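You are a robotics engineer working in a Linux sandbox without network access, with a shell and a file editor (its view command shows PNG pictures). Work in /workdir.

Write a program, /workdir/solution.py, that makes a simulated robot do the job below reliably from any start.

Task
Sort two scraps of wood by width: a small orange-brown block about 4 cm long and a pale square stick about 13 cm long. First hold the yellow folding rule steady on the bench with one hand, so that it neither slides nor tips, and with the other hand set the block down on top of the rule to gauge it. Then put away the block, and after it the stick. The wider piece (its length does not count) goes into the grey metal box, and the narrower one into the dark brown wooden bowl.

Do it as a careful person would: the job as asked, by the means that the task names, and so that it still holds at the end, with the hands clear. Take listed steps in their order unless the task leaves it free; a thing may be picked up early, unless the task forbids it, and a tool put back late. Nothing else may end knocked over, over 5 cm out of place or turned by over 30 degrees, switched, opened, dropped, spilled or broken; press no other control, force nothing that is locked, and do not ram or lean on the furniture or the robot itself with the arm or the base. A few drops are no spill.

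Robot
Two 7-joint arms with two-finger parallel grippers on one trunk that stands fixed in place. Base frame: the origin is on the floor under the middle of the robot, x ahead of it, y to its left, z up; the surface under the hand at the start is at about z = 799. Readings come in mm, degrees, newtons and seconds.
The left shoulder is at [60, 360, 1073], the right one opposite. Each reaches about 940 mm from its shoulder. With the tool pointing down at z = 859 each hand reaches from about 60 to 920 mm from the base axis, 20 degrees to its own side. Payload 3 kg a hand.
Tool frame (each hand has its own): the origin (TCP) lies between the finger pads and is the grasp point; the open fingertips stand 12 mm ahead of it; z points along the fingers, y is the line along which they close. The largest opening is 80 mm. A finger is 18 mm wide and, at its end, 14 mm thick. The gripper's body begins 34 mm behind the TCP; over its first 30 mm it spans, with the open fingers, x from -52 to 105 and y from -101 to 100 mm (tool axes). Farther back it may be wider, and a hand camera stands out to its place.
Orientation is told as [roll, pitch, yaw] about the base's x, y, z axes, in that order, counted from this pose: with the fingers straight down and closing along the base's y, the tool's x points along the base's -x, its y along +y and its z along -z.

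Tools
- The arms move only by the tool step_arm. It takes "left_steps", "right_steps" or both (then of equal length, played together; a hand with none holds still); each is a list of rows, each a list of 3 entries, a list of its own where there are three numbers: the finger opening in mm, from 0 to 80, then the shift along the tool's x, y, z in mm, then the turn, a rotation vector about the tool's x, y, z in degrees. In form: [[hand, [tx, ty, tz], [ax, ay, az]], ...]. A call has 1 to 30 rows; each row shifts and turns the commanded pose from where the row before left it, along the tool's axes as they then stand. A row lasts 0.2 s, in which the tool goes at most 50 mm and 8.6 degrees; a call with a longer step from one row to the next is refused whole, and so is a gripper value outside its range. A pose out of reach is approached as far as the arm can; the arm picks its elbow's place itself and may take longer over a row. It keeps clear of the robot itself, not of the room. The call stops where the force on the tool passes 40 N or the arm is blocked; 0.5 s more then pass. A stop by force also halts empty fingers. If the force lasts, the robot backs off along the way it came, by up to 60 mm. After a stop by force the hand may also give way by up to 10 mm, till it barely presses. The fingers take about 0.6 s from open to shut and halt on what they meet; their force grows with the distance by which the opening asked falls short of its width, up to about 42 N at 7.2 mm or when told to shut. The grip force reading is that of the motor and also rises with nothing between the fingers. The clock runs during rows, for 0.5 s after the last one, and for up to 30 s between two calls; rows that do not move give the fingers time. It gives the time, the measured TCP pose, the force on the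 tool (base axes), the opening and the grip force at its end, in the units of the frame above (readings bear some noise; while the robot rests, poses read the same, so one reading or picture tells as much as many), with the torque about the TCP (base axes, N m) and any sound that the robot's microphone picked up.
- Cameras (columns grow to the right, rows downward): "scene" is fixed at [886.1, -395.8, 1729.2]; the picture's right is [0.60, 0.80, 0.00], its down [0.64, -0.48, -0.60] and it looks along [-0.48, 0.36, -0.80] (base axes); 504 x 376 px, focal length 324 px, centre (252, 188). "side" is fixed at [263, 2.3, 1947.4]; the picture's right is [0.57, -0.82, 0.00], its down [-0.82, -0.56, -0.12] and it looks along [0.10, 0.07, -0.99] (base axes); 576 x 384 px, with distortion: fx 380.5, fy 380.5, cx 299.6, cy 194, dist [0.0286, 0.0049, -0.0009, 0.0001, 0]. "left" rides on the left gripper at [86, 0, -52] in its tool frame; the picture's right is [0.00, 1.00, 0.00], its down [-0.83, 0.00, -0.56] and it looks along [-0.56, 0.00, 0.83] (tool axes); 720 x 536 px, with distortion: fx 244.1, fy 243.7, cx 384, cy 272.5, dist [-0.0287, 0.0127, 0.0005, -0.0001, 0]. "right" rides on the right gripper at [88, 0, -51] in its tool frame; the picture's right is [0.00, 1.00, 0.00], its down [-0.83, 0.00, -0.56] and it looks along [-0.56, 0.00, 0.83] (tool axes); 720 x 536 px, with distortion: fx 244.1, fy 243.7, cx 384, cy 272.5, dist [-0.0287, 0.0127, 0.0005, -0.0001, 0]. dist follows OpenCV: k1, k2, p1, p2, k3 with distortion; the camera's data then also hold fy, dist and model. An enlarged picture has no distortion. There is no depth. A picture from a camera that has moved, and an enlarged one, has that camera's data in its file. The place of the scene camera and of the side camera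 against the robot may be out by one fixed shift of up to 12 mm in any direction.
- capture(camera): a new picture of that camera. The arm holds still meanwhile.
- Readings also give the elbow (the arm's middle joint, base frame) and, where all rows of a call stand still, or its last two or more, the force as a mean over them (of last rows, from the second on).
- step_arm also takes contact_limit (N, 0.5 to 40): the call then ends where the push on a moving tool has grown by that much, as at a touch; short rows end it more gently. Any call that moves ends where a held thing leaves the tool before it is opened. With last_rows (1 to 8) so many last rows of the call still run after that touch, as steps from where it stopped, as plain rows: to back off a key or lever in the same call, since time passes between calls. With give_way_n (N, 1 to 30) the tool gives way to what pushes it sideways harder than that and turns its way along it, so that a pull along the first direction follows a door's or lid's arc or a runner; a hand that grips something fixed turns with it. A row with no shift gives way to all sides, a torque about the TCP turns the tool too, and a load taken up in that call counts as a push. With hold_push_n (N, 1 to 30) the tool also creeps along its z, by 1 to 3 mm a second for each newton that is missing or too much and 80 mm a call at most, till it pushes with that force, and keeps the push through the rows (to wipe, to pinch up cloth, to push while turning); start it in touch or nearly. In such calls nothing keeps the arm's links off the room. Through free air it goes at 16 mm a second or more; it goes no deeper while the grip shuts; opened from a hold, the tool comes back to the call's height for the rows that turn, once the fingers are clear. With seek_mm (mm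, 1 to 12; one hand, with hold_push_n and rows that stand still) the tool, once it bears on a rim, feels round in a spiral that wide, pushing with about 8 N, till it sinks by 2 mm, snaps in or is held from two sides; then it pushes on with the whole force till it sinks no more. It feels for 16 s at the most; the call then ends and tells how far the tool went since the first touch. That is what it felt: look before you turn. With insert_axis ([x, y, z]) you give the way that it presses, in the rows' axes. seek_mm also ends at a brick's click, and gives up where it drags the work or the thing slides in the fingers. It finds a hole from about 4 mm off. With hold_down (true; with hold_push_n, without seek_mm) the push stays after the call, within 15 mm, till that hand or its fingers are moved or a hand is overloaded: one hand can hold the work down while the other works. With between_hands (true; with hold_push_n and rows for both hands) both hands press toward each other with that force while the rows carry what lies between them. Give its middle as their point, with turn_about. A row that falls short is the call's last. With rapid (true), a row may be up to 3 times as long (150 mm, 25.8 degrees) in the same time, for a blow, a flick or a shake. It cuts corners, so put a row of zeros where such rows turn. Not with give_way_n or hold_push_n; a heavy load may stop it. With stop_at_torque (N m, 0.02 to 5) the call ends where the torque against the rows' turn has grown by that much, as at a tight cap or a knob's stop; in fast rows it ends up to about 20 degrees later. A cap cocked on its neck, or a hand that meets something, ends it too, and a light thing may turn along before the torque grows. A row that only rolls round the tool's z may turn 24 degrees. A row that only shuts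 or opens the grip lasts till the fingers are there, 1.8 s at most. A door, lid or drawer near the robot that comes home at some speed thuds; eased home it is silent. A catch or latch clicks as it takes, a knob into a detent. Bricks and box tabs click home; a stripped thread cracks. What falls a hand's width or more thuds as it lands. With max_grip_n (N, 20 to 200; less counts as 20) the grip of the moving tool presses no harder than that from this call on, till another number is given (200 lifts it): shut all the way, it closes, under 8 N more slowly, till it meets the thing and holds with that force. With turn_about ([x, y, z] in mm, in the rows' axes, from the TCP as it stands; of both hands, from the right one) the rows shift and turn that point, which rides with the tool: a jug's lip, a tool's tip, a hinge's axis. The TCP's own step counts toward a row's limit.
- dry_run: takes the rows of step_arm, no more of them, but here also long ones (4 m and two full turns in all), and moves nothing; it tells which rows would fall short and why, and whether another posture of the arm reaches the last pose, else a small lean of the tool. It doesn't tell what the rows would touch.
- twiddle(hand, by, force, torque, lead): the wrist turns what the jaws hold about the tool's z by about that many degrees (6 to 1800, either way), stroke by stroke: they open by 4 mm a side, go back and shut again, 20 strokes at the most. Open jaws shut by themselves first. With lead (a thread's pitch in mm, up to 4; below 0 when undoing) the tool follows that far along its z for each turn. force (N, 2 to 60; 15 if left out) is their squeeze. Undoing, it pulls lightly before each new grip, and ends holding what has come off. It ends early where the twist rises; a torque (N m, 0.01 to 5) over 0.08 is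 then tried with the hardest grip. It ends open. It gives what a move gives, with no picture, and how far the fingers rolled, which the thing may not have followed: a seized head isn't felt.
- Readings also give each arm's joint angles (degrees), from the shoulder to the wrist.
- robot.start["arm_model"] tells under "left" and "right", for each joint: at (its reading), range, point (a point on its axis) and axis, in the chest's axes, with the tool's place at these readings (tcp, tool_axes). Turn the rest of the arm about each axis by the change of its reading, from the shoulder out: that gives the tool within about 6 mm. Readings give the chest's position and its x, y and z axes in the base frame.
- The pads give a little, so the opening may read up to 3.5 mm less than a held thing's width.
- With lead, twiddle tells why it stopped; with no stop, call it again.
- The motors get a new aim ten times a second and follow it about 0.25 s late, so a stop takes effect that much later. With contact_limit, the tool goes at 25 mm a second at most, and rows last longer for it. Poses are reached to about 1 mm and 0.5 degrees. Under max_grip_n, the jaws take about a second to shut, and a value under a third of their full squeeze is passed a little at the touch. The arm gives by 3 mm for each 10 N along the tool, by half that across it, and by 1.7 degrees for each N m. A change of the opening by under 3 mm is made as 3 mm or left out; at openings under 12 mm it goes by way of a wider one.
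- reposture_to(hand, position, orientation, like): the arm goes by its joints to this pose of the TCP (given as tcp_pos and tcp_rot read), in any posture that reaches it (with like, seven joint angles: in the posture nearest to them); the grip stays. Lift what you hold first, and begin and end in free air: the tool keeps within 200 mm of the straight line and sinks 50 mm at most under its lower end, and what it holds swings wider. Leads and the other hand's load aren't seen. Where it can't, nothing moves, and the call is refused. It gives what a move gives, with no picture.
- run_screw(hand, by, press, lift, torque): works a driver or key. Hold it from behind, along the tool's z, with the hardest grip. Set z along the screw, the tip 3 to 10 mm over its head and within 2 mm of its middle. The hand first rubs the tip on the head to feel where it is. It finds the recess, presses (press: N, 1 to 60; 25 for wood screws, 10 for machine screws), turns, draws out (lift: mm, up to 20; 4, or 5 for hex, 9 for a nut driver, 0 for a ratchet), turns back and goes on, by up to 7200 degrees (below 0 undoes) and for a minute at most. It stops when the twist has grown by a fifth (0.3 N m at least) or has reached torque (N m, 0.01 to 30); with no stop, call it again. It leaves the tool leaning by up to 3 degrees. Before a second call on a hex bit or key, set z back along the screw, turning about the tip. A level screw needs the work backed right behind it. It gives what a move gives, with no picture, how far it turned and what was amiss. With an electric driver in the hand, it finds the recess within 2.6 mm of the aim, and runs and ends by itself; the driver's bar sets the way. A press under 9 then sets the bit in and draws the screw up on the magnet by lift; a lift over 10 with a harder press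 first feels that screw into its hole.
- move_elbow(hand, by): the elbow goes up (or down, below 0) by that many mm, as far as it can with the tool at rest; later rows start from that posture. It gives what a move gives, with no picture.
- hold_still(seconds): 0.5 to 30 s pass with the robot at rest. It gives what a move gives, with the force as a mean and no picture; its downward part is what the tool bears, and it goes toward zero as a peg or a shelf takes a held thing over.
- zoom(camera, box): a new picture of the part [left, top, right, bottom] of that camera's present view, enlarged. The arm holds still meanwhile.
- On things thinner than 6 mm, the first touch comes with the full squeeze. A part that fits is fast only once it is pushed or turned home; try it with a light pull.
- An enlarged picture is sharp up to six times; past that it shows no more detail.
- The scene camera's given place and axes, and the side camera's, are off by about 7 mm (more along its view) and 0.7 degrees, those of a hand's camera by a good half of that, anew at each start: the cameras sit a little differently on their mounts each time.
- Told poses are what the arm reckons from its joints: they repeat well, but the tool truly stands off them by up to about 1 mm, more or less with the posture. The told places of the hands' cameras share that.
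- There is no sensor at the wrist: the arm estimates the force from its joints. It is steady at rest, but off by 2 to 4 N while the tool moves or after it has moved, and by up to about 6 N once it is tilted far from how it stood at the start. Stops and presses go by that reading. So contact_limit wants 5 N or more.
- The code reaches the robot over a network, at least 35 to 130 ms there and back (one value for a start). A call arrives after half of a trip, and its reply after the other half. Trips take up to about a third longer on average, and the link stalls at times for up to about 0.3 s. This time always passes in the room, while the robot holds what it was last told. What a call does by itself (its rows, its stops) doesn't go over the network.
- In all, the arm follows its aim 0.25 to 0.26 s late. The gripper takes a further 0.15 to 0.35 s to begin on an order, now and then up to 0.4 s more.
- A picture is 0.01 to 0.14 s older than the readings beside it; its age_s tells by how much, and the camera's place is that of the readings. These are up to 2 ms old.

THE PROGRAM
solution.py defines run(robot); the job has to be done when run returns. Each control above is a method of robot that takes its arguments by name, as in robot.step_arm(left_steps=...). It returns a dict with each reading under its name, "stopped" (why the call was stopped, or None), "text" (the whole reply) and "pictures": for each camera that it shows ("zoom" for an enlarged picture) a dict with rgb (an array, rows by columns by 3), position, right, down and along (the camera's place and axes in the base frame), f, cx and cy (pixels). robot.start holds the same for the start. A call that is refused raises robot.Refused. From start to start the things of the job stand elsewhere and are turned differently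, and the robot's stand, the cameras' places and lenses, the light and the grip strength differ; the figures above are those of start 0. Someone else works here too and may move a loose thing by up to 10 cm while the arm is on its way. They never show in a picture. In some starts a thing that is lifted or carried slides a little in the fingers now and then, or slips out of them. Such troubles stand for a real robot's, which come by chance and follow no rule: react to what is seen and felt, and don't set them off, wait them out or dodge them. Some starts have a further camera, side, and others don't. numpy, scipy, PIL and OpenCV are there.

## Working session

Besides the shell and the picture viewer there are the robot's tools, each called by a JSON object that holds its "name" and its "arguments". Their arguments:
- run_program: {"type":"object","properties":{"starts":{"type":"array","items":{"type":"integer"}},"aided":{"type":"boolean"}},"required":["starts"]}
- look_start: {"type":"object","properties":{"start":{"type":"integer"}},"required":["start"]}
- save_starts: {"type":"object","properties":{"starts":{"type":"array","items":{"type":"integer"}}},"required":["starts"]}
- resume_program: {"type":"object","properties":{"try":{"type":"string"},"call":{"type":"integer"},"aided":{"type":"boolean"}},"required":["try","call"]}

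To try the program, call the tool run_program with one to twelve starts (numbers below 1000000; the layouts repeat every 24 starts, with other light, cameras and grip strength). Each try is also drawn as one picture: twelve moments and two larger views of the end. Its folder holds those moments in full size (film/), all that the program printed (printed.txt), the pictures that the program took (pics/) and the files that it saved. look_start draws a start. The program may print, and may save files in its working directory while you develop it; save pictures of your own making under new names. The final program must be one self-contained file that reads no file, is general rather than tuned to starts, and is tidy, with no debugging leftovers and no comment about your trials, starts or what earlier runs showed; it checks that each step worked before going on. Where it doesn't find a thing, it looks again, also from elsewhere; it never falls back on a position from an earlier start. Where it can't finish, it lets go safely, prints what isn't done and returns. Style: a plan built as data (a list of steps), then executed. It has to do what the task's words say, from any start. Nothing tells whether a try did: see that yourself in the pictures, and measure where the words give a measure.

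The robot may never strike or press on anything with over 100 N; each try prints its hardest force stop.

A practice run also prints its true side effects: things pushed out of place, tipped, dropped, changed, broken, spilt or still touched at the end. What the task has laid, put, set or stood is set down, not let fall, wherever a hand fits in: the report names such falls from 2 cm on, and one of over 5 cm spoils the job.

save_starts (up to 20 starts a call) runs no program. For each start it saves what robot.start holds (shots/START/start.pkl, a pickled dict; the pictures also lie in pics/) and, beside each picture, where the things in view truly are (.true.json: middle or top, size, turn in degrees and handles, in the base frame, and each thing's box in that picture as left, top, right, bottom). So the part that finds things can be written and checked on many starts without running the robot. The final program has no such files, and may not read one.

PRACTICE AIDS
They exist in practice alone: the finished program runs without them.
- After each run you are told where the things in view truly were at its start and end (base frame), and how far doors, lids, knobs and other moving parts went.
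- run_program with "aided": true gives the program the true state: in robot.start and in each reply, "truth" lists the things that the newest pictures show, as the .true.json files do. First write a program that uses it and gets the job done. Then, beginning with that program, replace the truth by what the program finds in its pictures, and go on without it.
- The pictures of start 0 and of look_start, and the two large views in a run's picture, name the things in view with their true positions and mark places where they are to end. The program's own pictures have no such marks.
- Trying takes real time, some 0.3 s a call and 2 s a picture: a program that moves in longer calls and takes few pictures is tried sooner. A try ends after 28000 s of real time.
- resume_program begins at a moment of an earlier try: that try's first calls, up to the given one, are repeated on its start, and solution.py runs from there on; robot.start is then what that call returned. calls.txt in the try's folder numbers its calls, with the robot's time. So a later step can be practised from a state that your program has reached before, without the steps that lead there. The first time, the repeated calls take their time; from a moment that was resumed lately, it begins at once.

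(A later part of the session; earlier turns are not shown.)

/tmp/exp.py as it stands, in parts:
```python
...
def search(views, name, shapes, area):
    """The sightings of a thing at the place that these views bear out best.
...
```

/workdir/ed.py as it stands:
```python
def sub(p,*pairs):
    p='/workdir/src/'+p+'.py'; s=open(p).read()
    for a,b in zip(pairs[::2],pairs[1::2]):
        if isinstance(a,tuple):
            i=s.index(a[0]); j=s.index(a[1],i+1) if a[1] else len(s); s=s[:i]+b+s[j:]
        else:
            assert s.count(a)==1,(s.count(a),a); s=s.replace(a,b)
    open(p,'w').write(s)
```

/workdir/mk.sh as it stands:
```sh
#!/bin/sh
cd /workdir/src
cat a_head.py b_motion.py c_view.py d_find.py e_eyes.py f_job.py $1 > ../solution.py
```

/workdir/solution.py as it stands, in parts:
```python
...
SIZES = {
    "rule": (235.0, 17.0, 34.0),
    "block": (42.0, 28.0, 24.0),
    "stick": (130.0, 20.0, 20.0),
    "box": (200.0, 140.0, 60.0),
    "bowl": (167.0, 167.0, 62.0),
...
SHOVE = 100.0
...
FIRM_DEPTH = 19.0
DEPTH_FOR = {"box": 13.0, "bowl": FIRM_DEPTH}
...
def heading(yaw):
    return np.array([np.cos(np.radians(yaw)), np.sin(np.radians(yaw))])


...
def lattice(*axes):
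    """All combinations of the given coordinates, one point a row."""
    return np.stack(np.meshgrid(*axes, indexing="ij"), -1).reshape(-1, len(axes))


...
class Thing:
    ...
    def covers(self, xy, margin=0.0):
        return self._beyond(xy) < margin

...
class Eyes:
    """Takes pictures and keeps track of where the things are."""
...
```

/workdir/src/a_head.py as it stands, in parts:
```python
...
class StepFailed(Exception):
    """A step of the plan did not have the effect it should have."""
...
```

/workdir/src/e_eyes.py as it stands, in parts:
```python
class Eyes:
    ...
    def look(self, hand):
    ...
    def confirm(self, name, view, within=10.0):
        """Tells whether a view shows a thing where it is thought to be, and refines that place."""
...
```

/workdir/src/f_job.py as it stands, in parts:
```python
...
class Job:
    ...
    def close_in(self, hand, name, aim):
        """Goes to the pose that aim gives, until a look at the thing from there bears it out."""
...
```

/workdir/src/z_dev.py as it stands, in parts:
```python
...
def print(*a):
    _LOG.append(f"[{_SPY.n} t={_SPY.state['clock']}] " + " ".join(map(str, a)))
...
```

{"name": "run_program", "arguments": {"starts": [240003,2443,2428,2400,2406,240016,481,240013,2402,491], "aided": true}}

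```text
start 240003: the program ran to its end; ended at 191 s after 137 calls; force stops 0; side effects: none; picture: runs/022_start240003/film.png
truly, at the start (base frame, mm): folding rule middle [477.0, 108.0, 812.0], turned -33.0 degrees; wood offcut middle [652.0, 180.0, 807.0], turned 38.0 degrees; offcut tray middle [438.0, 575.0, 825.0], turned -162.0 degrees; ash pen blank middle [615.0, -115.0, 805.0], turned -14.0 degrees; walnut bowl middle [513.0, -338.0, 826.0], turned 56.0 degrees; tailstock lock lever middle [952.0, 24.0, 1024.0], turned to -0.0 degrees (shut 0.0, open 80.0); oil bottle cap middle [948.0, -245.0, 948.0], turned -87.0 degrees; tailstock handwheel middle [1049.0, -38.0, 1175.0], turned to 0.0 degrees (shut 0.0, open 9000.0); felt buffer middle [840.0, -194.0, 819.0], turned -87.0 degrees; meter power button middle [730.0, -344.0, 818.0], slid to -0.0 (shut 0.0, open 2.0); moisture meter middle [771.0, -343.0, 806.0], turned 3.0 degrees; finishing oil bottle middle [948.0, -245.0, 874.0], turned -87.0 degrees; tailstock quill middle [1044.0, 74.0, 1173.0], slid to 0.0 (shut 0.0, open 75.0); tailstock middle [1051.0, 45.0, 1050.0], slid to 0.0 (shut 0.0, open 380.0)
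truly, at the end (base frame, mm): folding rule middle [477.0, 107.0, 812.0], turned -33.0 degrees; wood offcut middle [440.0, 575.0, 811.0], turned 18.0 degrees; offcut tray middle [438.0, 575.0, 825.0], turned -162.0 degrees; ash pen blank middle [514.0, -338.0, 837.0], turned -15.0 degrees; walnut bowl middle [512.0, -338.0, 826.0], turned 55.0 degrees; paint brush middle [638.0, -604.0, 802.0], turned -85.0 degrees; meter power button middle [730.0, -344.0, 818.0], slid to -0.0 (shut 0.0, open 2.0); wax tin lid middle [715.0, -640.0, 827.0], turned -87.0 degrees; skew scraper middle [751.0, 313.0, 812.0], turned 91.0 degrees
truly, parts that move: tailstock lock lever turns from 0 (shut) to 80 (open) degrees: -0 at the start, -0 to -0 on the way, -0 at the end; tailstock handwheel turns from 0 (shut) to 9000 (open) degrees: 0 at the start, 0 to 0 on the way, 0 at the end; meter power button slides from 0 (shut) to 2 (open) mm: -0 at the start, -0 to -0 on the way, -0 at the end; tailstock quill slides from 0 (shut) to 75 (open) mm: 0 at the start, 0 to 0 on the way, 0 at the end; tailstock slides from 0 (shut) to 380 (open) mm: 0 at the start, 0 to 0 on the way, 0 at the end; banjo lock lever turns from 0 (shut) to 70 (open) degrees: -0 at the start, -0 to -0 on the way, -0 at the end

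start 2443: the program ran to its end; ended at 170 s after 132 calls; force stops 0; side effects: none; picture: runs/022_start2443/film.png
truly, at the start (base frame, mm): folding rule middle [449.0, -63.0, 821.0], turned 173.0 degrees; wood offcut middle [721.0, -42.0, 816.0], turned 141.0 degrees; offcut tray middle [473.0, 481.0, 834.0], turned -84.0 degrees; ash pen blank middle [704.0, -168.0, 814.0], turned -168.0 degrees; walnut bowl middle [404.0, -500.0, 835.0], turned -16.0 degrees; skew scraper middle [780.0, 236.0, 822.0], turned 87.0 degrees; dovetail scraper middle [844.0, 195.0, 822.0], turned 90.0 degrees; meter power button middle [716.0, -418.0, 827.0], slid to -0.0 (shut 0.0, open 2.0); banjo lock lever middle [929.0, 404.0, 943.0], turned to -0.0 degrees (shut 0.0, open 70.0); moisture meter middle [758.0, -419.0, 815.0], turned -1.0 degrees
truly, at the end (base frame, mm): folding rule middle [450.0, -61.0, 821.0], turned 173.0 degrees; wood offcut middle [473.0, 480.0, 820.0], turned -174.0 degrees; offcut tray middle [473.0, 481.0, 834.0], turned -84.0 degrees; ash pen blank middle [403.0, -500.0, 846.0], turned -166.0 degrees; walnut bowl middle [404.0, -500.0, 835.0], turned -16.0 degrees; meter power button middle [716.0, -418.0, 827.0], slid to -0.0 (shut 0.0, open 2.0); paint brush middle [608.0, -671.0, 811.0], turned -89.0 degrees; moisture meter middle [758.0, -419.0, 815.0], turned -1.0 degrees
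truly, parts that move: meter power button slides from 0 (shut) to 2 (open) mm: -0 at the start, -0 to -0 on the way, -0 at the end; banjo lock lever turns from 0 (shut) to 70 (open) degrees: -0 at the start, -0 to -0 on the way, -0 at the end; tailstock lock lever turns from 0 (shut) to 80 (open) degrees: -0 at the start, -0 to -0 on the way, -0 at the end; tailstock slides from 0 (shut) to 380 (open) mm: 0 at the start, 0 to 0 on the way, 0 at the end; tailstock quill slides from 0 (shut) to 75 (open) mm: 0 at the start, 0 to 0 on the way, 0 at the end; tailstock handwheel turns from 0 (shut) to 9000 (open) degrees: 0 at the start, 0 to 0 on the way, 0 at the end

start 2428: the program ran to its end; ended at 185 s after 130 calls; force stops 0; side effects: none; picture: runs/022_start2428/film.png
truly, at the start (base frame, mm): folding rule middle [421.0, 20.0, 823.0], turned -120.0 degrees; wood offcut middle [613.0, 227.0, 818.0], turned 23.0 degrees; offcut tray middle [444.0, 382.0, 836.0], turned 38.0 degrees; ash pen blank middle [588.0, -191.0, 816.0], turned 38.0 degrees; walnut bowl middle [365.0, -299.0, 837.0], turned -174.0 degrees; tailstock lock lever middle [922.0, -109.0, 1035.0], turned to -0.0 degrees (shut 0.0, open 80.0); oil bottle cap middle [876.0, -374.0, 959.0], turned -96.0 degrees; felt buffer middle [778.0, -308.0, 830.0], turned -96.0 degrees; tailstock handwheel middle [1007.0, -185.0, 1186.0], turned to 0.0 degrees (shut 0.0, open 9000.0); pencil middle [829.0, -72.0, 809.0], turned 80.0 degrees; meter power button middle [645.0, -439.0, 828.0], slid to -0.0 (shut 0.0, open 2.0); skew scraper middle [767.0, 207.0, 823.0], turned 82.0 degrees; finishing oil bottle middle [876.0, -374.0, 885.0], turned -96.0 degrees; tailstock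 quill middle [1019.0, -74.0, 1184.0], slid to 0.0 (shut 0.0, open 75.0); tailstock middle [1023.0, -103.0, 1061.0], slid to 0.0 (shut 0.0, open 380.0); moisture meter middle [687.0, -443.0, 817.0], turned -6.0 degrees
truly, at the end (base frame, mm): folding rule middle [421.0, 20.0, 823.0], turned -120.0 degrees; wood offcut middle [444.0, 381.0, 822.0], turned -52.0 degrees; offcut tray middle [444.0, 382.0, 836.0], turned 38.0 degrees; ash pen blank middle [365.0, -299.0, 847.0], turned 30.0 degrees; walnut bowl middle [365.0, -299.0, 837.0], turned -174.0 degrees; meter power button middle [645.0, -439.0, 828.0], slid to -0.0 (shut 0.0, open 2.0); moisture meter middle [687.0, -443.0, 817.0], turned -6.0 degrees; paint brush middle [515.0, -681.0, 812.0], turned -94.0 degrees; oak bowl middle [692.0, -580.0, 834.0], turned -96.0 degrees; wax tin lid middle [585.0, -729.0, 837.0], turned -96.0 degrees; wax tin middle [585.0, -729.0, 823.0], turned -96.0 degrees
truly, parts that move: tailstock lock lever turns from 0 (shut) to 80 (open) degrees: -0 at the start, -0 to -0 on the way, -0 at the end; tailstock handwheel turns from 0 (shut) to 9000 (open) degrees: 0 at the start, 0 to 0 on the way, 0 at the end; meter power button slides from 0 (shut) to 2 (open) mm: -0 at the start, -0 to -0 on the way, -0 at the end; tailstock quill slides from 0 (shut) to 75 (open) mm: 0 at the start, 0 to 0 on the way, 0 at the end; tailstock slides from 0 (shut) to 380 (open) mm: 0 at the start, 0 to 0 on the way, 0 at the end; banjo lock lever turns from 0 (shut) to 70 (open) degrees: -0 at the start, -0 to -0 on the way, -0 at the end

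start 2400: the program ran to its end; ended at 176 s after 132 calls; force stops 0; side effects: none; picture: runs/022_start2400/film.png
truly, at the start (base frame, mm): folding rule middle [398.0, 105.0, 824.0], turned 105.0 degrees; wood offcut middle [615.0, 300.0, 819.0], turned -146.0 degrees; offcut tray middle [376.0, 468.0, 837.0], turned -92.0 degrees; ash pen blank middle [730.0, -166.0, 817.0], turned 128.0 degrees; walnut bowl middle [492.0, -318.0, 838.0], turned 110.0 degrees; meter power button middle [718.0, -329.0, 829.0], slid to -0.0 (shut 0.0, open 2.0); oil bottle cap middle [938.0, -235.0, 960.0], turned -89.0 degrees; felt buffer middle [832.0, -182.0, 831.0], turned -89.0 degrees; moisture meter middle [760.0, -329.0, 818.0], turned 1.0 degrees; tailstock lock lever middle [950.0, 34.0, 1036.0], turned to -0.0 degrees (shut 0.0, open 80.0); finishing oil bottle middle [938.0, -235.0, 886.0], turned -89.0 degrees; skew scraper middle [755.0, 327.0, 824.0], turned 89.0 degrees; oil cup middle [900.0, -321.0, 829.0], turned -89.0 degrees; tailstock handwheel middle [1044.0, -31.0, 1187.0], turned to 0.0 degrees (shut 0.0, open 9000.0); oak bowl middle [783.0, -463.0, 835.0], turned -89.0 degrees; pencil middle [852.0, 58.0, 810.0], turned 87.0 degrees
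truly, at the end (base frame, mm): folding rule middle [400.0, 106.0, 824.0], turned 105.0 degrees; wood offcut middle [376.0, 467.0, 823.0], turned 178.0 degrees; offcut tray middle [376.0, 468.0, 837.0], turned -92.0 degrees; ash pen blank middle [491.0, -318.0, 848.0], turned 169.0 degrees; walnut bowl middle [491.0, -318.0, 838.0], turned 110.0 degrees; paint brush middle [620.0, -586.0, 813.0], turned -87.0 degrees; meter power button middle [718.0, -329.0, 829.0], slid to -0.0 (shut 0.0, open 2.0); wax tin lid middle [696.0, -625.0, 838.0], turned -89.0 degrees; wax tin middle [696.0, -625.0, 824.0], turned -89.0 degrees; moisture meter middle [760.0, -329.0, 818.0], turned 1.0 degrees; skew scraper middle [755.0, 327.0, 824.0], turned 89.0 degrees; oak bowl middle [783.0, -463.0, 835.0], turned -89.0 degrees
truly, parts that move: meter power button slides from 0 (shut) to 2 (open) mm: -0 at the start, -0 to -0 on the way, -0 at the end; tailstock lock lever turns from 0 (shut) to 80 (open) degrees: -0 at the start, -0 to -0 on the way, -0 at the end; tailstock handwheel turns from 0 (shut) to 9000 (open) degrees: 0 at the start, 0 to 0 on the way, 0 at the end; banjo lock lever turns from 0 (shut) to 70 (open) degrees: -0 at the start, -0 to -0 on the way, -0 at the end; cherry faceplate screw turns from 0 (shut) to 180 (open) degrees: 0 at the start, 0 to 0 on the way, 0 at the end; tailstock slides from 0 (shut) to 380 (open) mm: 0 at the start, 0 to 0 on the way, 0 at the end

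start 2406: the program ran to its end; ended at 178 s after 132 calls; force stops 0; side effects: none; picture: runs/022_start2406/film.png
truly, at the start (base frame, mm): folding rule middle [431.0, 35.0, 825.0], turned 71.0 degrees; wood offcut middle [603.0, 508.0, 820.0], turned 147.0 degrees; offcut tray middle [415.0, 392.0, 838.0], turned 137.0 degrees; ash pen blank middle [779.0, -187.0, 818.0], turned -86.0 degrees; walnut bowl middle [529.0, -302.0, 839.0], turned -11.0 degrees; skew scraper middle [757.0, 296.0, 826.0], turned 92.0 degrees; banjo lock lever middle [891.0, 476.0, 947.0], turned to -0.0 degrees (shut 0.0, open 70.0); dovetail scraper middle [824.0, 261.0, 825.0], turned 95.0 degrees; tailstock lock lever middle [965.0, 12.0, 1037.0], turned to -0.0 degrees (shut 0.0, open 80.0); felt buffer middle [857.0, -209.0, 832.0], turned -86.0 degrees; meter power button middle [750.0, -361.0, 831.0], slid to -0.0 (shut 0.0, open 2.0); tool rest lock handle middle [965.0, 492.0, 1070.0], turned to -0.0 degrees (shut 0.0, open 50.0); tool rest stem middle [951.0, 539.0, 1079.0], slid to -0.0 (shut 0.0, open 35.0); tool rest middle [943.0, 560.0, 1156.0], turned to -0.0 degrees (shut 0.0, open -100.0); oil bottle cap middle [966.0, -256.0, 961.0], turned -86.0 degrees; moisture meter middle [792.0, -358.0, 819.0], turned 4.0 degrees
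truly, at the end (base frame, mm): folding rule middle [431.0, 35.0, 825.0], turned 70.0 degrees; wood offcut middle [418.0, 390.0, 824.0], turned 137.0 degrees; offcut tray middle [415.0, 392.0, 838.0], turned 137.0 degrees; ash pen blank middle [529.0, -302.0, 850.0], turned -119.0 degrees; walnut bowl middle [529.0, -302.0, 839.0], turned -11.0 degrees; paint brush middle [665.0, -622.0, 815.0], turned -84.0 degrees; meter power button middle [750.0, -361.0, 831.0], slid to -0.0 (shut 0.0, open 2.0)
truly, parts that move: banjo lock lever turns from 0 (shut) to 70 (open) degrees: -0 at the start, -0 to -0 on the way, -0 at the end; tailstock lock lever turns from 0 (shut) to 80 (open) degrees: -0 at the start, -0 to -0 on the way, -0 at the end; meter power button slides from 0 (shut) to 2 (open) mm: -0 at the start, -0 to -0 on the way, -0 at the end; tool rest lock handle turns from 0 (shut) to 50 (open) degrees: -0 at the start, -0 to -0 on the way, -0 at the end; tool rest stem slides from 0 (shut) to 35 (open) mm: -0 at the start, -0 to -0 on the way, -0 at the end; tool rest turns from 0 (shut) to -100 (open) degrees: -0 at the start, -0 to -0 on the way, -0 at the end; speed dial turns from 0 (shut) to 270 (open) degrees: 60 at the start, 60 to 60 on the way, 60 at the end; main switch turns from 0 (shut) to 90 (open) degrees: 90 at the start, 90 to 90 on the way, 90 at the end

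start 240016: the program ran to its end; ended at 171 s after 133 calls; force stops 0; side effects: none; picture: runs/022_start240016/film.png
truly, at the start (base frame, mm): folding rule middle [477.0, 23.0, 810.0], turned 162.0 degrees; wood offcut middle [585.0, 257.0, 805.0], turned 140.0 degrees; offcut tray middle [444.0, 315.0, 823.0], turned 81.0 degrees; ash pen blank middle [697.0, -151.0, 803.0], turned 95.0 degrees; walnut bowl middle [460.0, -281.0, 824.0], turned 134.0 degrees; meter power button middle [748.0, -283.0, 816.0], slid to -0.0 (shut 0.0, open 2.0); moisture meter middle [789.0, -279.0, 804.0], turned 5.0 degrees; oak bowl middle [820.0, -412.0, 822.0], turned -85.0 degrees; oil bottle cap middle [962.0, -175.0, 947.0], turned -85.0 degrees; felt buffer middle [853.0, -129.0, 817.0], turned -85.0 degrees; oil cup middle [929.0, -263.0, 816.0], turned -85.0 degrees; finishing oil bottle middle [962.0, -175.0, 872.0], turned -85.0 degrees; paint brush middle [665.0, -545.0, 800.0], turned -83.0 degrees; wax tin lid middle [743.0, -579.0, 825.0], turned -85.0 degrees; wax tin middle [743.0, -579.0, 810.0], turned -85.0 degrees; skew scraper middle [746.0, 375.0, 811.0], turned 92.0 degrees
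truly, at the end (base frame, mm): folding rule middle [477.0, 22.0, 810.0], turned 161.0 degrees; wood offcut middle [443.0, 315.0, 809.0], turned 170.0 degrees; offcut tray middle [444.0, 315.0, 823.0], turned 81.0 degrees; ash pen blank middle [460.0, -281.0, 834.0], turned 70.0 degrees; walnut bowl middle [460.0, -281.0, 824.0], turned 134.0 degrees; paint brush middle [665.0, -545.0, 800.0], turned -83.0 degrees; skew scraper middle [746.0, 375.0, 811.0], turned 92.0 degrees; wax tin lid middle [743.0, -579.0, 825.0], turned -85.0 degrees; meter power button middle [748.0, -283.0, 816.0], slid to -0.0 (shut 0.0, open 2.0)
truly, parts that move: meter power button slides from 0 (shut) to 2 (open) mm: -0 at the start, -0 to -0 on the way, -0 at the end; tailstock lock lever turns from 0 (shut) to 80 (open) degrees: -0 at the start, -0 to -0 on the way, -0 at the end; banjo lock lever turns from 0 (shut) to 70 (open) degrees: -0 at the start, -0 to -0 on the way, -0 at the end; cherry faceplate screw turns from 0 (shut) to 180 (open) degrees: 0 at the start, 0 to 0 on the way, 0 at the end

start 481: the program ran to its end; ended at 164 s after 132 calls; force stops 0; side effects: none; picture: runs/022_start481/film.png
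truly, at the start (base frame, mm): folding rule middle [513.0, -70.0, 822.0], turned -110.0 degrees; wood offcut middle [616.0, 179.0, 817.0], turned 90.0 degrees; offcut tray middle [401.0, 239.0, 835.0], turned -109.0 degrees; ash pen blank middle [671.0, -161.0, 815.0], turned 0.0 degrees; walnut bowl middle [461.0, -328.0, 836.0], turned 118.0 degrees; meter power button middle [696.0, -298.0, 827.0], slid to -0.0 (shut 0.0, open 2.0); tailstock lock lever middle [913.0, 73.0, 1034.0], turned to -0.0 degrees (shut 0.0, open 80.0); skew scraper middle [708.0, 359.0, 822.0], turned 91.0 degrees; moisture meter middle [737.0, -296.0, 816.0], turned 3.0 degrees; dovetail scraper middle [775.0, 323.0, 822.0], turned 94.0 degrees; pencil middle [815.0, 94.0, 808.0], turned 89.0 degrees
truly, at the end (base frame, mm): folding rule middle [513.0, -70.0, 822.0], turned -110.0 degrees; wood offcut middle [400.0, 239.0, 821.0], turned 161.0 degrees; offcut tray middle [401.0, 239.0, 835.0], turned -109.0 degrees; ash pen blank middle [461.0, -328.0, 846.0], turned 0.0 degrees; walnut bowl middle [461.0, -328.0, 836.0], turned 118.0 degrees; paint brush middle [608.0, -559.0, 811.0], turned -85.0 degrees; wax tin lid middle [685.0, -594.0, 836.0], turned -87.0 degrees; skew scraper middle [708.0, 359.0, 822.0], turned 91.0 degrees; meter power button middle [696.0, -298.0, 827.0], slid to -0.0 (shut 0.0, open 2.0); wax tin middle [685.0, -594.0, 822.0], turned -87.0 degrees; oak bowl middle [765.0, -429.0, 833.0], turned -87.0 degrees; moisture meter middle [737.0, -296.0, 816.0], turned 3.0 degrees
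truly, parts that move: meter power button slides from 0 (shut) to 2 (open) mm: -0 at the start, -0 to -0 on the way, -0 at the end; tailstock lock lever turns from 0 (shut) to 80 (open) degrees: -0 at the start, -0 to -0 on the way, -0 at the end; banjo lock lever turns from 0 (shut) to 70 (open) degrees: -0 at the start, -0 to -0 on the way, -0 at the end; tailstock slides from 0 (shut) to 380 (open) mm: 0 at the start, 0 to 0 on the way, 0 at the end; cherry faceplate screw turns from 0 (shut) to 180 (open) degrees: 0 at the start, 0 to 0 on the way, 0 at the end

start 240013: the program ran to its end; ended at 175 s after 134 calls; force stops 0; side effects: none; picture: runs/022_start240013/film.png
truly, at the start (base frame, mm): folding rule middle [369.0, -45.0, 826.0], turned 107.0 degrees; wood offcut middle [612.0, 95.0, 821.0], turned 2.0 degrees; offcut tray middle [560.0, 257.0, 839.0], turned -19.0 degrees; ash pen blank middle [672.0, -189.0, 819.0], turned -24.0 degrees; walnut bowl middle [432.0, -301.0, 840.0], turned -173.0 degrees; skew scraper middle [753.0, 199.0, 826.0], turned 82.0 degrees; dovetail scraper middle [813.0, 154.0, 826.0], turned 85.0 degrees; oil bottle cap middle [868.0, -380.0, 962.0], turned -96.0 degrees; tailstock lock lever middle [911.0, -115.0, 1038.0], turned to -0.0 degrees (shut 0.0, open 80.0); meter power button middle [639.0, -448.0, 832.0], slid to -0.0 (shut 0.0, open 2.0); felt buffer middle [769.0, -315.0, 833.0], turned -96.0 degrees; moisture meter middle [680.0, -452.0, 820.0], turned -6.0 degrees; banjo lock lever middle [914.0, 355.0, 948.0], turned to -0.0 degrees (shut 0.0, open 70.0); finishing oil bottle middle [868.0, -380.0, 888.0], turned -96.0 degrees
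truly, at the end (base frame, mm): folding rule middle [370.0, -44.0, 826.0], turned 107.0 degrees; wood offcut middle [562.0, 257.0, 825.0], turned 160.0 degrees; offcut tray middle [560.0, 257.0, 839.0], turned -19.0 degrees; ash pen blank middle [432.0, -302.0, 850.0], turned -4.0 degrees; walnut bowl middle [432.0, -301.0, 840.0], turned -173.0 degrees; meter power button middle [639.0, -448.0, 832.0], slid to -0.0 (shut 0.0, open 2.0); moisture meter middle [680.0, -452.0, 820.0], turned -6.0 degrees; paint brush middle [511.0, -692.0, 815.0], turned -94.0 degrees; oak bowl middle [687.0, -588.0, 837.0], turned -96.0 degrees; wax tin lid middle [582.0, -739.0, 840.0], turned -96.0 degrees; wax tin middle [582.0, -739.0, 826.0], turned -96.0 degrees
truly, parts that move: tailstock lock lever turns from 0 (shut) to 80 (open) degrees: -0 at the start, -0 to -0 on the way, -0 at the end; meter power button slides from 0 (shut) to 2 (open) mm: -0 at the start, -0 to -0 on the way, -0 at the end; banjo lock lever turns from 0 (shut) to 70 (open) degrees: -0 at the start, -0 to -0 on the way, -0 at the end; tailstock slides from 0 (shut) to 380 (open) mm: 0 at the start, 0 to 0 on the way, 0 at the end; cherry faceplate screw turns from 0 (shut) to 180 (open) degrees: 0 at the start, 0 to 0 on the way, 0 at the end

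start 2402: the program ran to its end; ended at 178 s after 129 calls; force stops 0; side effects: none; picture: runs/022_start2402/film.png
truly, at the start (base frame, mm): folding rule middle [492.0, -187.0, 827.0], turned 83.0 degrees; wood offcut middle [732.0, 23.0, 822.0], turned 60.0 degrees; offcut tray middle [383.0, 489.0, 840.0], turned 108.0 degrees; ash pen blank middle [661.0, -181.0, 820.0], turned 87.0 degrees; walnut bowl middle [414.0, -496.0, 841.0], turned -15.0 degrees; meter power button middle [692.0, -384.0, 833.0], slid to -0.0 (shut 0.0, open 2.0); skew scraper middle [728.0, 273.0, 828.0], turned 89.0 degrees; moisture meter middle [733.0, -383.0, 821.0], turned 1.0 degrees; dovetail scraper middle [794.0, 235.0, 827.0], turned 92.0 degrees; tailstock lock lever middle [923.0, -20.0, 1039.0], turned to -0.0 degrees (shut 0.0, open 80.0); oak bowl middle [756.0, -517.0, 839.0], turned -89.0 degrees; oil bottle cap middle [912.0, -289.0, 963.0], turned -89.0 degrees; banjo lock lever middle [870.0, 447.0, 949.0], turned to -0.0 degrees (shut 0.0, open 70.0); felt buffer middle [806.0, -236.0, 834.0], turned -89.0 degrees; paint brush middle [594.0, -641.0, 817.0], turned -87.0 degrees; tailstock quill middle [1015.0, 27.0, 1188.0], slid to 0.0 (shut 0.0, open 75.0)
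truly, at the end (base frame, mm): folding rule middle [493.0, -187.0, 827.0], turned 83.0 degrees; wood offcut middle [384.0, 486.0, 826.0], turned 108.0 degrees; offcut tray middle [383.0, 489.0, 840.0], turned 108.0 degrees; ash pen blank middle [414.0, -497.0, 852.0], turned 34.0 degrees; walnut bowl middle [414.0, -496.0, 841.0], turned -15.0 degrees; meter power button middle [692.0, -384.0, 833.0], slid to -0.0 (shut 0.0, open 2.0); paint brush middle [594.0, -641.0, 817.0], turned -87.0 degrees; moisture meter middle [733.0, -383.0, 821.0], turned 1.0 degrees; wax tin lid middle [670.0, -679.0, 842.0], turned -89.0 degrees; oak bowl middle [756.0, -517.0, 839.0], turned -89.0 degrees; skew scraper middle [728.0, 273.0, 828.0], turned 89.0 degrees; wax tin middle [670.0, -679.0, 827.0], turned -89.0 degrees
truly, parts that move: meter power button slides from 0 (shut) to 2 (open) mm: -0 at the start, -0 to -0 on the way, -0 at the end; tailstock lock lever turns from 0 (shut) to 80 (open) degrees: -0 at the start, -0 to -0 on the way, -0 at the end; banjo lock lever turns from 0 (shut) to 70 (open) degrees: -0 at the start, -0 to -0 on the way, -0 at the end; tailstock quill slides from 0 (shut) to 75 (open) mm: 0 at the start, 0 to 0 on the way, 0 at the end; tailstock slides from 0 (shut) to 380 (open) mm: 0 at the start, 0 to 0 on the way, 0 at the end; tailstock handwheel turns from 0 (shut) to 9000 (open) degrees: 0 at the start, 0 to 0 on the way, 0 at the end; cherry faceplate screw turns from 0 (shut) to 180 (open) degrees: 0 at the start, 0 to 0 on the way, 0 at the end

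start 491: the program ran to its end; ended at 199 s after 145 calls; force stops 0; side effects: none; picture: runs/022_start491/film.png
truly, at the start (base frame, mm): folding rule middle [415.0, -153.0, 821.0], turned 57.0 degrees; wood offcut middle [600.0, -109.0, 816.0], turned 65.0 degrees; offcut tray middle [429.0, 158.0, 834.0], turned -83.0 degrees; ash pen blank middle [568.0, -398.0, 814.0], turned -122.0 degrees; walnut bowl middle [418.0, -375.0, 835.0], turned 94.0 degrees; meter power button middle [674.0, -441.0, 827.0], slid to -0.0 (shut 0.0, open 2.0); moisture meter middle [715.0, -442.0, 815.0], turned -2.0 degrees; oak bowl middle [731.0, -578.0, 833.0], turned -92.0 degrees; paint brush middle [563.0, -693.0, 811.0], turned -90.0 degrees; wax tin lid middle [636.0, -735.0, 836.0], turned -92.0 degrees; wax tin middle [636.0, -735.0, 821.0], turned -92.0 degrees; oil bottle cap middle [898.0, -358.0, 958.0], turned -92.0 degrees; felt buffer middle [795.0, -300.0, 828.0], turned -92.0 degrees
truly, at the end (base frame, mm): folding rule middle [415.0, -153.0, 821.0], turned 57.0 degrees; wood offcut middle [427.0, 158.0, 820.0], turned 97.0 degrees; offcut tray middle [429.0, 158.0, 834.0], turned -83.0 degrees; ash pen blank middle [417.0, -376.0, 846.0], turned -135.0 degrees; walnut bowl middle [417.0, -375.0, 835.0], turned 94.0 degrees; meter power button middle [674.0, -441.0, 827.0], slid to -0.0 (shut 0.0, open 2.0); moisture meter middle [715.0, -442.0, 815.0], turned -2.0 degrees; paint brush middle [563.0, -693.0, 811.0], turned -90.0 degrees; oak bowl middle [731.0, -578.0, 833.0], turned -92.0 degrees
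truly, parts that move: meter power button slides from 0 (shut) to 2 (open) mm: -0 at the start, -0 to -0 on the way, -0 at the end; tailstock lock lever turns from 0 (shut) to 80 (open) degrees: -0 at the start, -0 to -0 on the way, -0 at the end; banjo lock lever turns from 0 (shut) to 70 (open) degrees: -0 at the start, -0 to -0 on the way, -0 at the end; tailstock slides from 0 (shut) to 380 (open) mm: 0 at the start, 0 to 0 on the way, 0 at the end
```

```bash
cd /workdir && python sm.py 'runs/022*' | grep -v stances | cut -c1-200
```

```text
022_start481 bench 805.3(520) 804.5(419) 805 ev 1.38 1.59 1.10 0.94 1.14 132 t=164.0 DONE dryfail 0
      slides block@73/95.5s [ 0. -0.  2.] tilt1 block@80/108.0s [0. 1. 5.] tilt2 stick@117/147.7s [-0.  1.  3.] tilt0
022_start491 bench 804.3(547) 805.0(329) 804 ev 0.90 1.74 0.84 1.18 1.11 145 t=199.3 DONE dryfail 0
      [34 t=54.7]   follow bowl True err [-3.7 -6.9] yaw 0.0 top 0.6 q 1.15 seen 0.71
      [42 t=67.7]   follow bowl True err [-4.8 -7.8] yaw 0.0 top 0.6 q 1.19 seen 0.72
      [114 t=162.0]   grasps 12 (23.1, [593.2, -359.2, 821.6, 0.0, 0.0, 58.0], 15.0)
022_start2400 bench 806.2(747) 806.5(493) 807 ev 0.86 1.41 1.22 0.55 1.25 132 t=175.8 DONE dryfail 0
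      slides block@83/119.0s [-0.  1.  4.] tilt1 stick@118/160.6s [0. 0. 4.] tilt0
022_start2402 bench 810.5(779) 810.2(589) 810 ev 1.24 1.38 1.42 0.55 0.77 129 t=177.6 DONE dryfail 0
022_start2406 bench 808.1(599) 808.6(576) 808 ev 1.33 0.84 0.95 0.95 1.38 132 t=177.5 DONE dryfail 0
022_start2428 bench 805.4(500) 805.2(356) 806 ev 0.98 1.48 1.47 0.95 0.80 130 t=184.7 DONE dryfail 0
022_start2443 bench 803.6(682) 804.0(723) 804 ev 1.08 1.47 1.05 0.70 0.67 132 t=169.9 DONE dryfail 0
      slides block@79/109.7s [-0. -1.  4.] tilt1
022_start240003 bench 794.8(614) 795.6(557) 795 ev 1.25 1.26 1.12 0.45 1.27 137 t=190.8 DONE dryfail 0
      slides block@83/125.9s [ 0. -0.  3.] tilt1
022_start240013 bench 808.7(457) 808.6(561) 809 ev 0.80 1.65 0.95 1.53 1.19 134 t=175.3 DONE dryfail 0
      [13 t=23.8]   follow stick True err [-0.8  8. ] yaw -9.9 top -0.4 q 1.36 seen 0.44
      [17 t=28.8]   grasps 32 (18.7, [611.7, 95.3, 832.3, 0.0, 0.0, -88.4], 12.3)
      slides block@32/48.3s [-0. -1.  4.] tilt1 block@75/106.9s [-1. -0.  7.] tilt1 block@82/118.2s [ 0. -0.  2.] tilt1
022_start240016 bench 794.5(602) 794.1(602) 793 ev 0.99 1.69 1.10 1.23 1.30 133 t=171.0 DONE dryfail 0
      [17 t=26.8]   grasps 19 (14.2, [584.9, 258.7, 818.0, 0.0, 0.0, -39.8], 12.3)
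```

```bash
cd /workdir && python - <<'E'
from ed import sub
sub('a_head',('# How far down a piece the fingertips','FINGER_ROOM'),'''# How far down a piece the fingertips reach, and how far from its sides they come down.
GRIP_DEPTH = 17.0
''')
sub('f_job',
'def grasps(hand, piece, room, deepest, yaw_now):','def grasps(hand, piece, room, yaw_now):',
'deepest = min(deepest, height - 5)','deepest = min(GRIP_DEPTH, height - 5)',
'1.5 * (deepest - depth)','2.5 * (deepest - depth)',
'def pick_up(self, hand, name, deepest):','def pick_up(self, hand, name):',
'room, deepest, arms.pose','room, arms.pose',
'self.pick_up(hand, name, DEPTH_FOR[vessel])','self.pick_up(hand, name)',
'(placer, "block", FIRM_DEPTH)','(placer, "block")')
E
cat > src/y_shove.py <<'E'

# ---- development: spoil the belief on purpose, as if a thing had been moved ----
import os as _os
_rng = np.random.default_rng(int.from_bytes(_os.urandom(4), "little"))
_left = set(SIZES); _blind = [0]
_review0 = Eyes.review
def _review1(self, view, name):
    if _blind[0]:
        _blind[0] -= 1
        return []
    r = _review0(self, view, name)
    if name in _left and not r:
        _left.discard(name); t = self.things[name]
        for _ in range(50):
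            d = _rng.uniform(40, 100) * heading(_rng.uniform(0, 360)); u = replace(t, xy=t.xy + d)
            pts = u.xy + (lattice(*[np.linspace(-.5, .5, 15)] * 2) * u.size[:2]) @ u.axes
            if not any(o.covers(pts, 10).any() for o in self.things.values() if o.name != name) and 260 < pts[:, 0].min() and pts[:, 0].max() < max(700, t.xy[0] + 30):
                self.things[name] = u; _blind[0] = int(_rng.random() < 0.5)
                print("   SHOVE Error-free", name, d.round(), "late" if _blind[0] else "")
                break
    return r
Eyes.review = _review1
E
./mk.sh "z_dev.py y_shove.py" && python -c "
import solution as S, numpy as np
print(S.KDTree(np.zeros((0,3))).query(np.zeros((2,3)),distance_upper_bound=6.))"; grep -n "DEPTH_FOR\|FIRM" solution.py
```

```text
(array([inf, inf]), array([0, 0]))
```

{"name": "run_program", "arguments": {"starts": [36], "aided": true}}

```text
start 36: the program ran to its end; ended at 258 s after 210 calls; force stops 0; side effects: none; picture: runs/023_start36/film.png
truly, at the start (base frame, mm): folding rule middle [374.0, -17.0, 812.0], turned -51.0 degrees; wood offcut middle [571.0, -16.0, 807.0], turned 73.0 degrees; offcut tray middle [441.0, 408.0, 825.0], turned -38.0 degrees; ash pen blank middle [572.0, -181.0, 805.0], turned -8.0 degrees; walnut bowl middle [377.0, -385.0, 826.0], turned 15.0 degrees; oil bottle cap middle [861.0, -372.0, 949.0], turned -97.0 degrees; skew scraper middle [755.0, 209.0, 813.0], turned 81.0 degrees; tailstock lock lever middle [909.0, -107.0, 1025.0], turned to -0.0 degrees (shut 0.0, open 80.0); felt buffer middle [763.0, -305.0, 819.0], turned -97.0 degrees; meter power button middle [631.0, -436.0, 818.0], slid to -0.0 (shut 0.0, open 2.0); tailstock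 handwheel middle [994.0, -184.0, 1176.0], turned to 0.0 degrees (shut 0.0, open 9000.0); dovetail scraper middle [815.0, 163.0, 813.0], turned 84.0 degrees; moisture meter middle [672.0, -441.0, 806.0], turned -7.0 degrees; finishing oil bottle middle [861.0, -372.0, 874.0], turned -97.0 degrees; tailstock quill middle [1006.0, -73.0, 1173.0], slid to 0.0 (shut 0.0, open 75.0); banjo lock lever middle [919.0, 363.0, 934.0], turned to -0.0 degrees (shut 0.0, open 70.0)
truly, at the end (base frame, mm): folding rule middle [373.0, -17.0, 812.0], turned -51.0 degrees; wood offcut middle [442.0, 407.0, 811.0], turned 141.0 degrees; offcut tray middle [441.0, 408.0, 825.0], turned -38.0 degrees; ash pen blank middle [390.0, -401.0, 842.0], turned -19.0 degrees; walnut bowl middle [377.0, -384.0, 826.0], turned 13.0 degrees; meter power button middle [631.0, -436.0, 818.0], slid to -0.0 (shut 0.0, open 2.0); moisture meter middle [672.0, -441.0, 806.0], turned -7.0 degrees; paint brush middle [499.0, -677.0, 802.0], turned -95.0 degrees; oak bowl middle [677.0, -577.0, 824.0], turned -97.0 degrees; wax tin lid middle [569.0, -726.0, 827.0], turned -97.0 degrees; wax tin middle [569.0, -726.0, 812.0], turned -97.0 degrees
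truly, parts that move: tailstock lock lever turns from 0 (shut) to 80 (open) degrees: -0 at the start, -0 to -0 on the way, -0 at the end; meter power button slides from 0 (shut) to 2 (open) mm: -0 at the start, -0 to -0 on the way, -0 at the end; tailstock handwheel turns from 0 (shut) to 9000 (open) degrees: 0 at the start, 0 to 0 on the way, 0 at the end; tailstock quill slides from 0 (shut) to 75 (open) mm: 0 at the start, 0 to 0 on the way, 0 at the end; banjo lock lever turns from 0 (shut) to 70 (open) degrees: -0 at the start, -0 to -0 on the way, -0 at the end
```

```bash
cd /workdir && python sm.py 'runs/023*' | grep -v stances | cut -c1-200
```

```text
023_start36 bench 795.6(488) 795.8(645) 795 ev 0.86 1.77 0.92 0.77 0.89 210 t=257.7 DONE dryfail 4
      [13 t=25.4]    SHOVE Error-free block [-39. -35.] 
      [42 t=62.5]    SHOVE Error-free rule [-29.  30.] late
      [52 t=72.5] Could not hold the rule steady: the rule is no longer under the hand.
      [123 t=167.3]    SHOVE Error-free box [41. 88.] 
      [152 t=197.5]    SHOVE Error-free stick [-28.  77.] late
      [162 t=206.7] Could not pick up the stick: the stick is no longer under the hand.
      [192 t=240.3]    SHOVE Error-free bowl [ 87. -43.] late
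      [200 t=247.2]    MOVED bowl [377, -385, 826] 15.0 -> [389, -390, 835] 17.0 tilt 22 [420.5, 430.3, 1086.2] [462, -426.7, 854.2]
      [201 t=249.7]    MOVED bowl [389, -390, 835] 17.0 -> [393, -392, 839] 19.0 tilt 28 [420.4, 430.3, 1086.2] [462, -427.3, 848.9]
      [203 t=251.9]    MOVED bowl [393, -392, 839] 19.0 -> [389, -388, 835] 16.0 tilt 21 [420.5, 430.3, 1086.2] [462.1, -427.3, 849]
      [204 t=253.7]    MOVED stick [451, -421, 842] -2.0 -> [390, -401, 842] -19.0 tilt 26 [420.5, 430.3, 1086.2] [462.3, -427, 918.6]
      [204 t=253.7]    MOVED bowl [389, -388, 835] 16.0 -> [377, -384, 826] 13.0 tilt 0 [420.5, 430.3, 1086.2] [462.3, -427, 918.6]
```

```bash
cd /workdir && ls src && tail -22 runs/023_start36/dev.txt | cut -c1-170 && python - <<'E'
import glob,re,numpy as np
for v in('box','bowl'):
    A=[]
    for f in sorted(glob.glob('runs/0[012]*/dev.txt')):
        if f<'runs/008': continue
        last=None
        for l in open(f):
            m=re.search(rf'follow {v} True .* q (\S+) seen (\S+)',l)
            if m: last=(float(m[1]),float(m[2]))
            if ' lower ' in l: at=last
            if 'OK put_in' in l and f' {v} ' in l and at: A.append(at)
    A=np.array(A); print(v,len(A),'q',np.sort(A[:,0])[:4],'seen',np.sort(A[:,1])[:5])
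E
grep -h " lower " runs/023_start36/dev.txt
```

```text
a_head.py
b_motion.py
c_truth.py
c_view.py
d_find.py
d_job0.py
e_eyes.py
f_job.py
x_exp.py
y_drop.py
y_shove.py
z_dev.py
[176 t=221.6]   follow stick True err [-0.1 -0.3] yaw -0.3 top 0.7 q 1.28 seen 1.00
[176 t=221.6]   follow bowl False err [-0. -0.] yaw 0.0 top 0.7 q 0.00 seen 0.00
[176 t=221.6]   grasps 19 (0.4, [572.1, -180.7, 812.7, 0.0, 0.0, -8.3], 15.0)
[182 t=228.2]   confirm stick True err [0.1 0.1] yaw -0.4 top 0.7 q 1.15 seen 1.00
[187 t=235.2]   took stick [-0.6 -0.5  0.2  0.1 -0.2 -0.3] 19.4
[188 t=236.8] OK pick_up right stick {'stick': ([573.0, -181.0, 825.0], -8.0, 0)}
[192 t=240.3]   follow rule False err [-1.4  0.4] yaw 0.1 top 0.7 q -0.03 seen 0.00
[192 t=240.3]   confirm bowl True err [-1.9  0. ] yaw 0.0 top 0.7 q 1.30 seen 0.79
[192 t=240.3]   follow bowl True err [-1.9  0. ] yaw 0.0 top 0.7 q 1.30 seen 0.79
[192 t=240.3]    SHOVE Error-free bowl [ 87. -43.] late
[200 t=247.2]    MOVED bowl [377.0, -385.0, 826.0] 15.0 -> [389.0, -390.0, 835.0] 17.0 tilt 22 [420.5, 430.3, 1086.2] [462.0, -426.7, 854.2]
[201 t=249.7]    MOVED bowl [389.0, -390.0, 835.0] 17.0 -> [393.0, -392.0, 839.0] 19.0 tilt 28 [420.4, 430.3, 1086.2] [462.0, -427.3, 848.9]
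[201 t=249.7]    stop stopped in row 9 (right hand): touch
[202 t=250.8]   lower True [0.3 0.2 2.9 0.2 0.  0. ]
[203 t=251.9]    MOVED bowl [393.0, -392.0, 839.0] 19.0 -> [389.0, -388.0, 835.0] 16.0 tilt 21 [420.5, 430.3, 1086.2] [462.1, -427.3, 849.0]
[204 t=253.7]    MOVED stick [451.0, -421.0, 842.0] -2.0 -> [390.0, -401.0, 842.0] -19.0 tilt 26 [420.5, 430.3, 1086.2] [462.3, -427.0, 918.6]
[204 t=253.7]    MOVED bowl [389.0, -388.0, 835.0] 16.0 -> [377.0, -384.0, 826.0] 13.0 tilt 0 [420.5, 430.3, 1086.2] [462.3, -427.0, 918.6]
[208 t=255.6]   follow bowl True err [-0.2  0. ] yaw 0.0 top 0.7 q 1.29 seen 1.00
[208 t=255.6]   lies_in stick True 503
[208 t=255.6] OK put_in right stick bowl {'stick': ([390.0, -401.0, 842.0], -19.0, 26), 'bowl': ([377.0, -384.0, 826.0], 13.0, 0)}
[210 t=257.7] Done: the block was gauged on the rule and both pieces are put away.
[210 t=257.7] cpu 30
box 29 q [1.06 1.07 1.13 1.13] seen [0.64 0.66 0.66 0.66 0.66]
bowl 30 q [1.21 1.21 1.23 1.27] seen [0.57 0.72 0.78 0.78 0.78]
[92 t=128.9]   lower True [ 0.1 -0.3  0.3 -0.1  0.1 -0.1]
[140 t=186.6]   lower True [ 0.4  0.  -0.4  0.1  0.1  0.2]
[202 t=250.8]   lower True [0.3 0.2 2.9 0.2 0.  0. ]
```

```bash
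cd /workdir && python - <<'E'
from ed import sub
sub('f_job',
'''        hover = self.close_in(hand, vessel, aim)
''','''        hover = self.close_in(hand, vessel, aim)
        if not self.eyes.confirm(vessel, self.eyes.look(hand)):
            raise StepFailed(f"the {vessel} is no longer under the hand")
''')
E
./mk.sh "z_dev.py y_shove.py" && python -c "import solution" && sed -n '/^class Job/,$p' src/f_job.py | sed -n '/def fetch/,/^# ---/p' | grep -v '^$' | sed -n '1,12p;88,160p'
```

```text
    def fetch(self, hand, name, vessel):
        """Picks up a piece to put it away; it may stay only where it has slipped into its vessel out of grasp."""
        try:
            self.pick_up(hand, name)
        except StepFailed:
            if not self.things[vessel].covers(self.things[name].xy, 40.0):
                raise
            self.let_go(hand)
            self.check_put_in(hand, name, vessel)
    def choose_stance(self, holder):
        """The best stance at the rule that both arms can get into."""
        arms, placer = self.arms, OTHER[holder]
        hover = self.close_in(hand, vessel, aim)
        if not self.eyes.confirm(vessel, self.eyes.look(hand)):
            raise StepFailed(f"the {vessel} is no longer under the hand")
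        rest = at_height(hover, self.eyes.bench + rest_height(name, vessel) + load.below)
        on_rim = self.things[vessel].top - BODY_BEHIND
        rest[2] = max(rest[2], on_rim)
        if not arms.lower(hand, rest, early=8.0, late=rest[2] - on_rim + 5) or arms.pose(hand)[2] > rest[2] + 20:
            raise StepFailed(f"the {name} did not come to rest in the {vessel}")
        self.let_go(hand)
        self.check_put_in(hand, name, vessel)
    def check_put_in(self, hand, name, vessel):
        if not any(self.eyes.lies_in(name, vessel, view) for view in self.overviews(hand, vessel)):
            raise StepFailed(f"the {name} is not in the {vessel}")
        self.put_away.add(name)
    def set_back(self, hand):
        """Sets a piece down where it was taken from."""
        origin = self.arms.loads[hand].origin
        self.travel(hand, shifted(origin, dz=HOVER))
        self.arms.lower(hand, origin, early=10.0, late=45.0)
        self.withdraw(hand)
    def clear_hands(self, with_load):
        """Brings both hands clear, in whichever order works; with_load is the action for one that holds a piece."""
        arms = self.arms
        arms.rest(1.0)
        waiting = sorted(HANDS, key=lambda hand: arms.loads[hand] is None)
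        for hand in 2 * waiting:
            with contextlib.suppress(StepFailed):
                if hand in waiting:
                    (with_load if arms.has_load(hand) else self.withdraw)(hand)
                    waiting.remove(hand)
    def recover(self):
        self.clear_hands(self.park)
    def give_up(self):
        self.clear_hands(self.set_back)
# --------------------------------------------------------------------------
```

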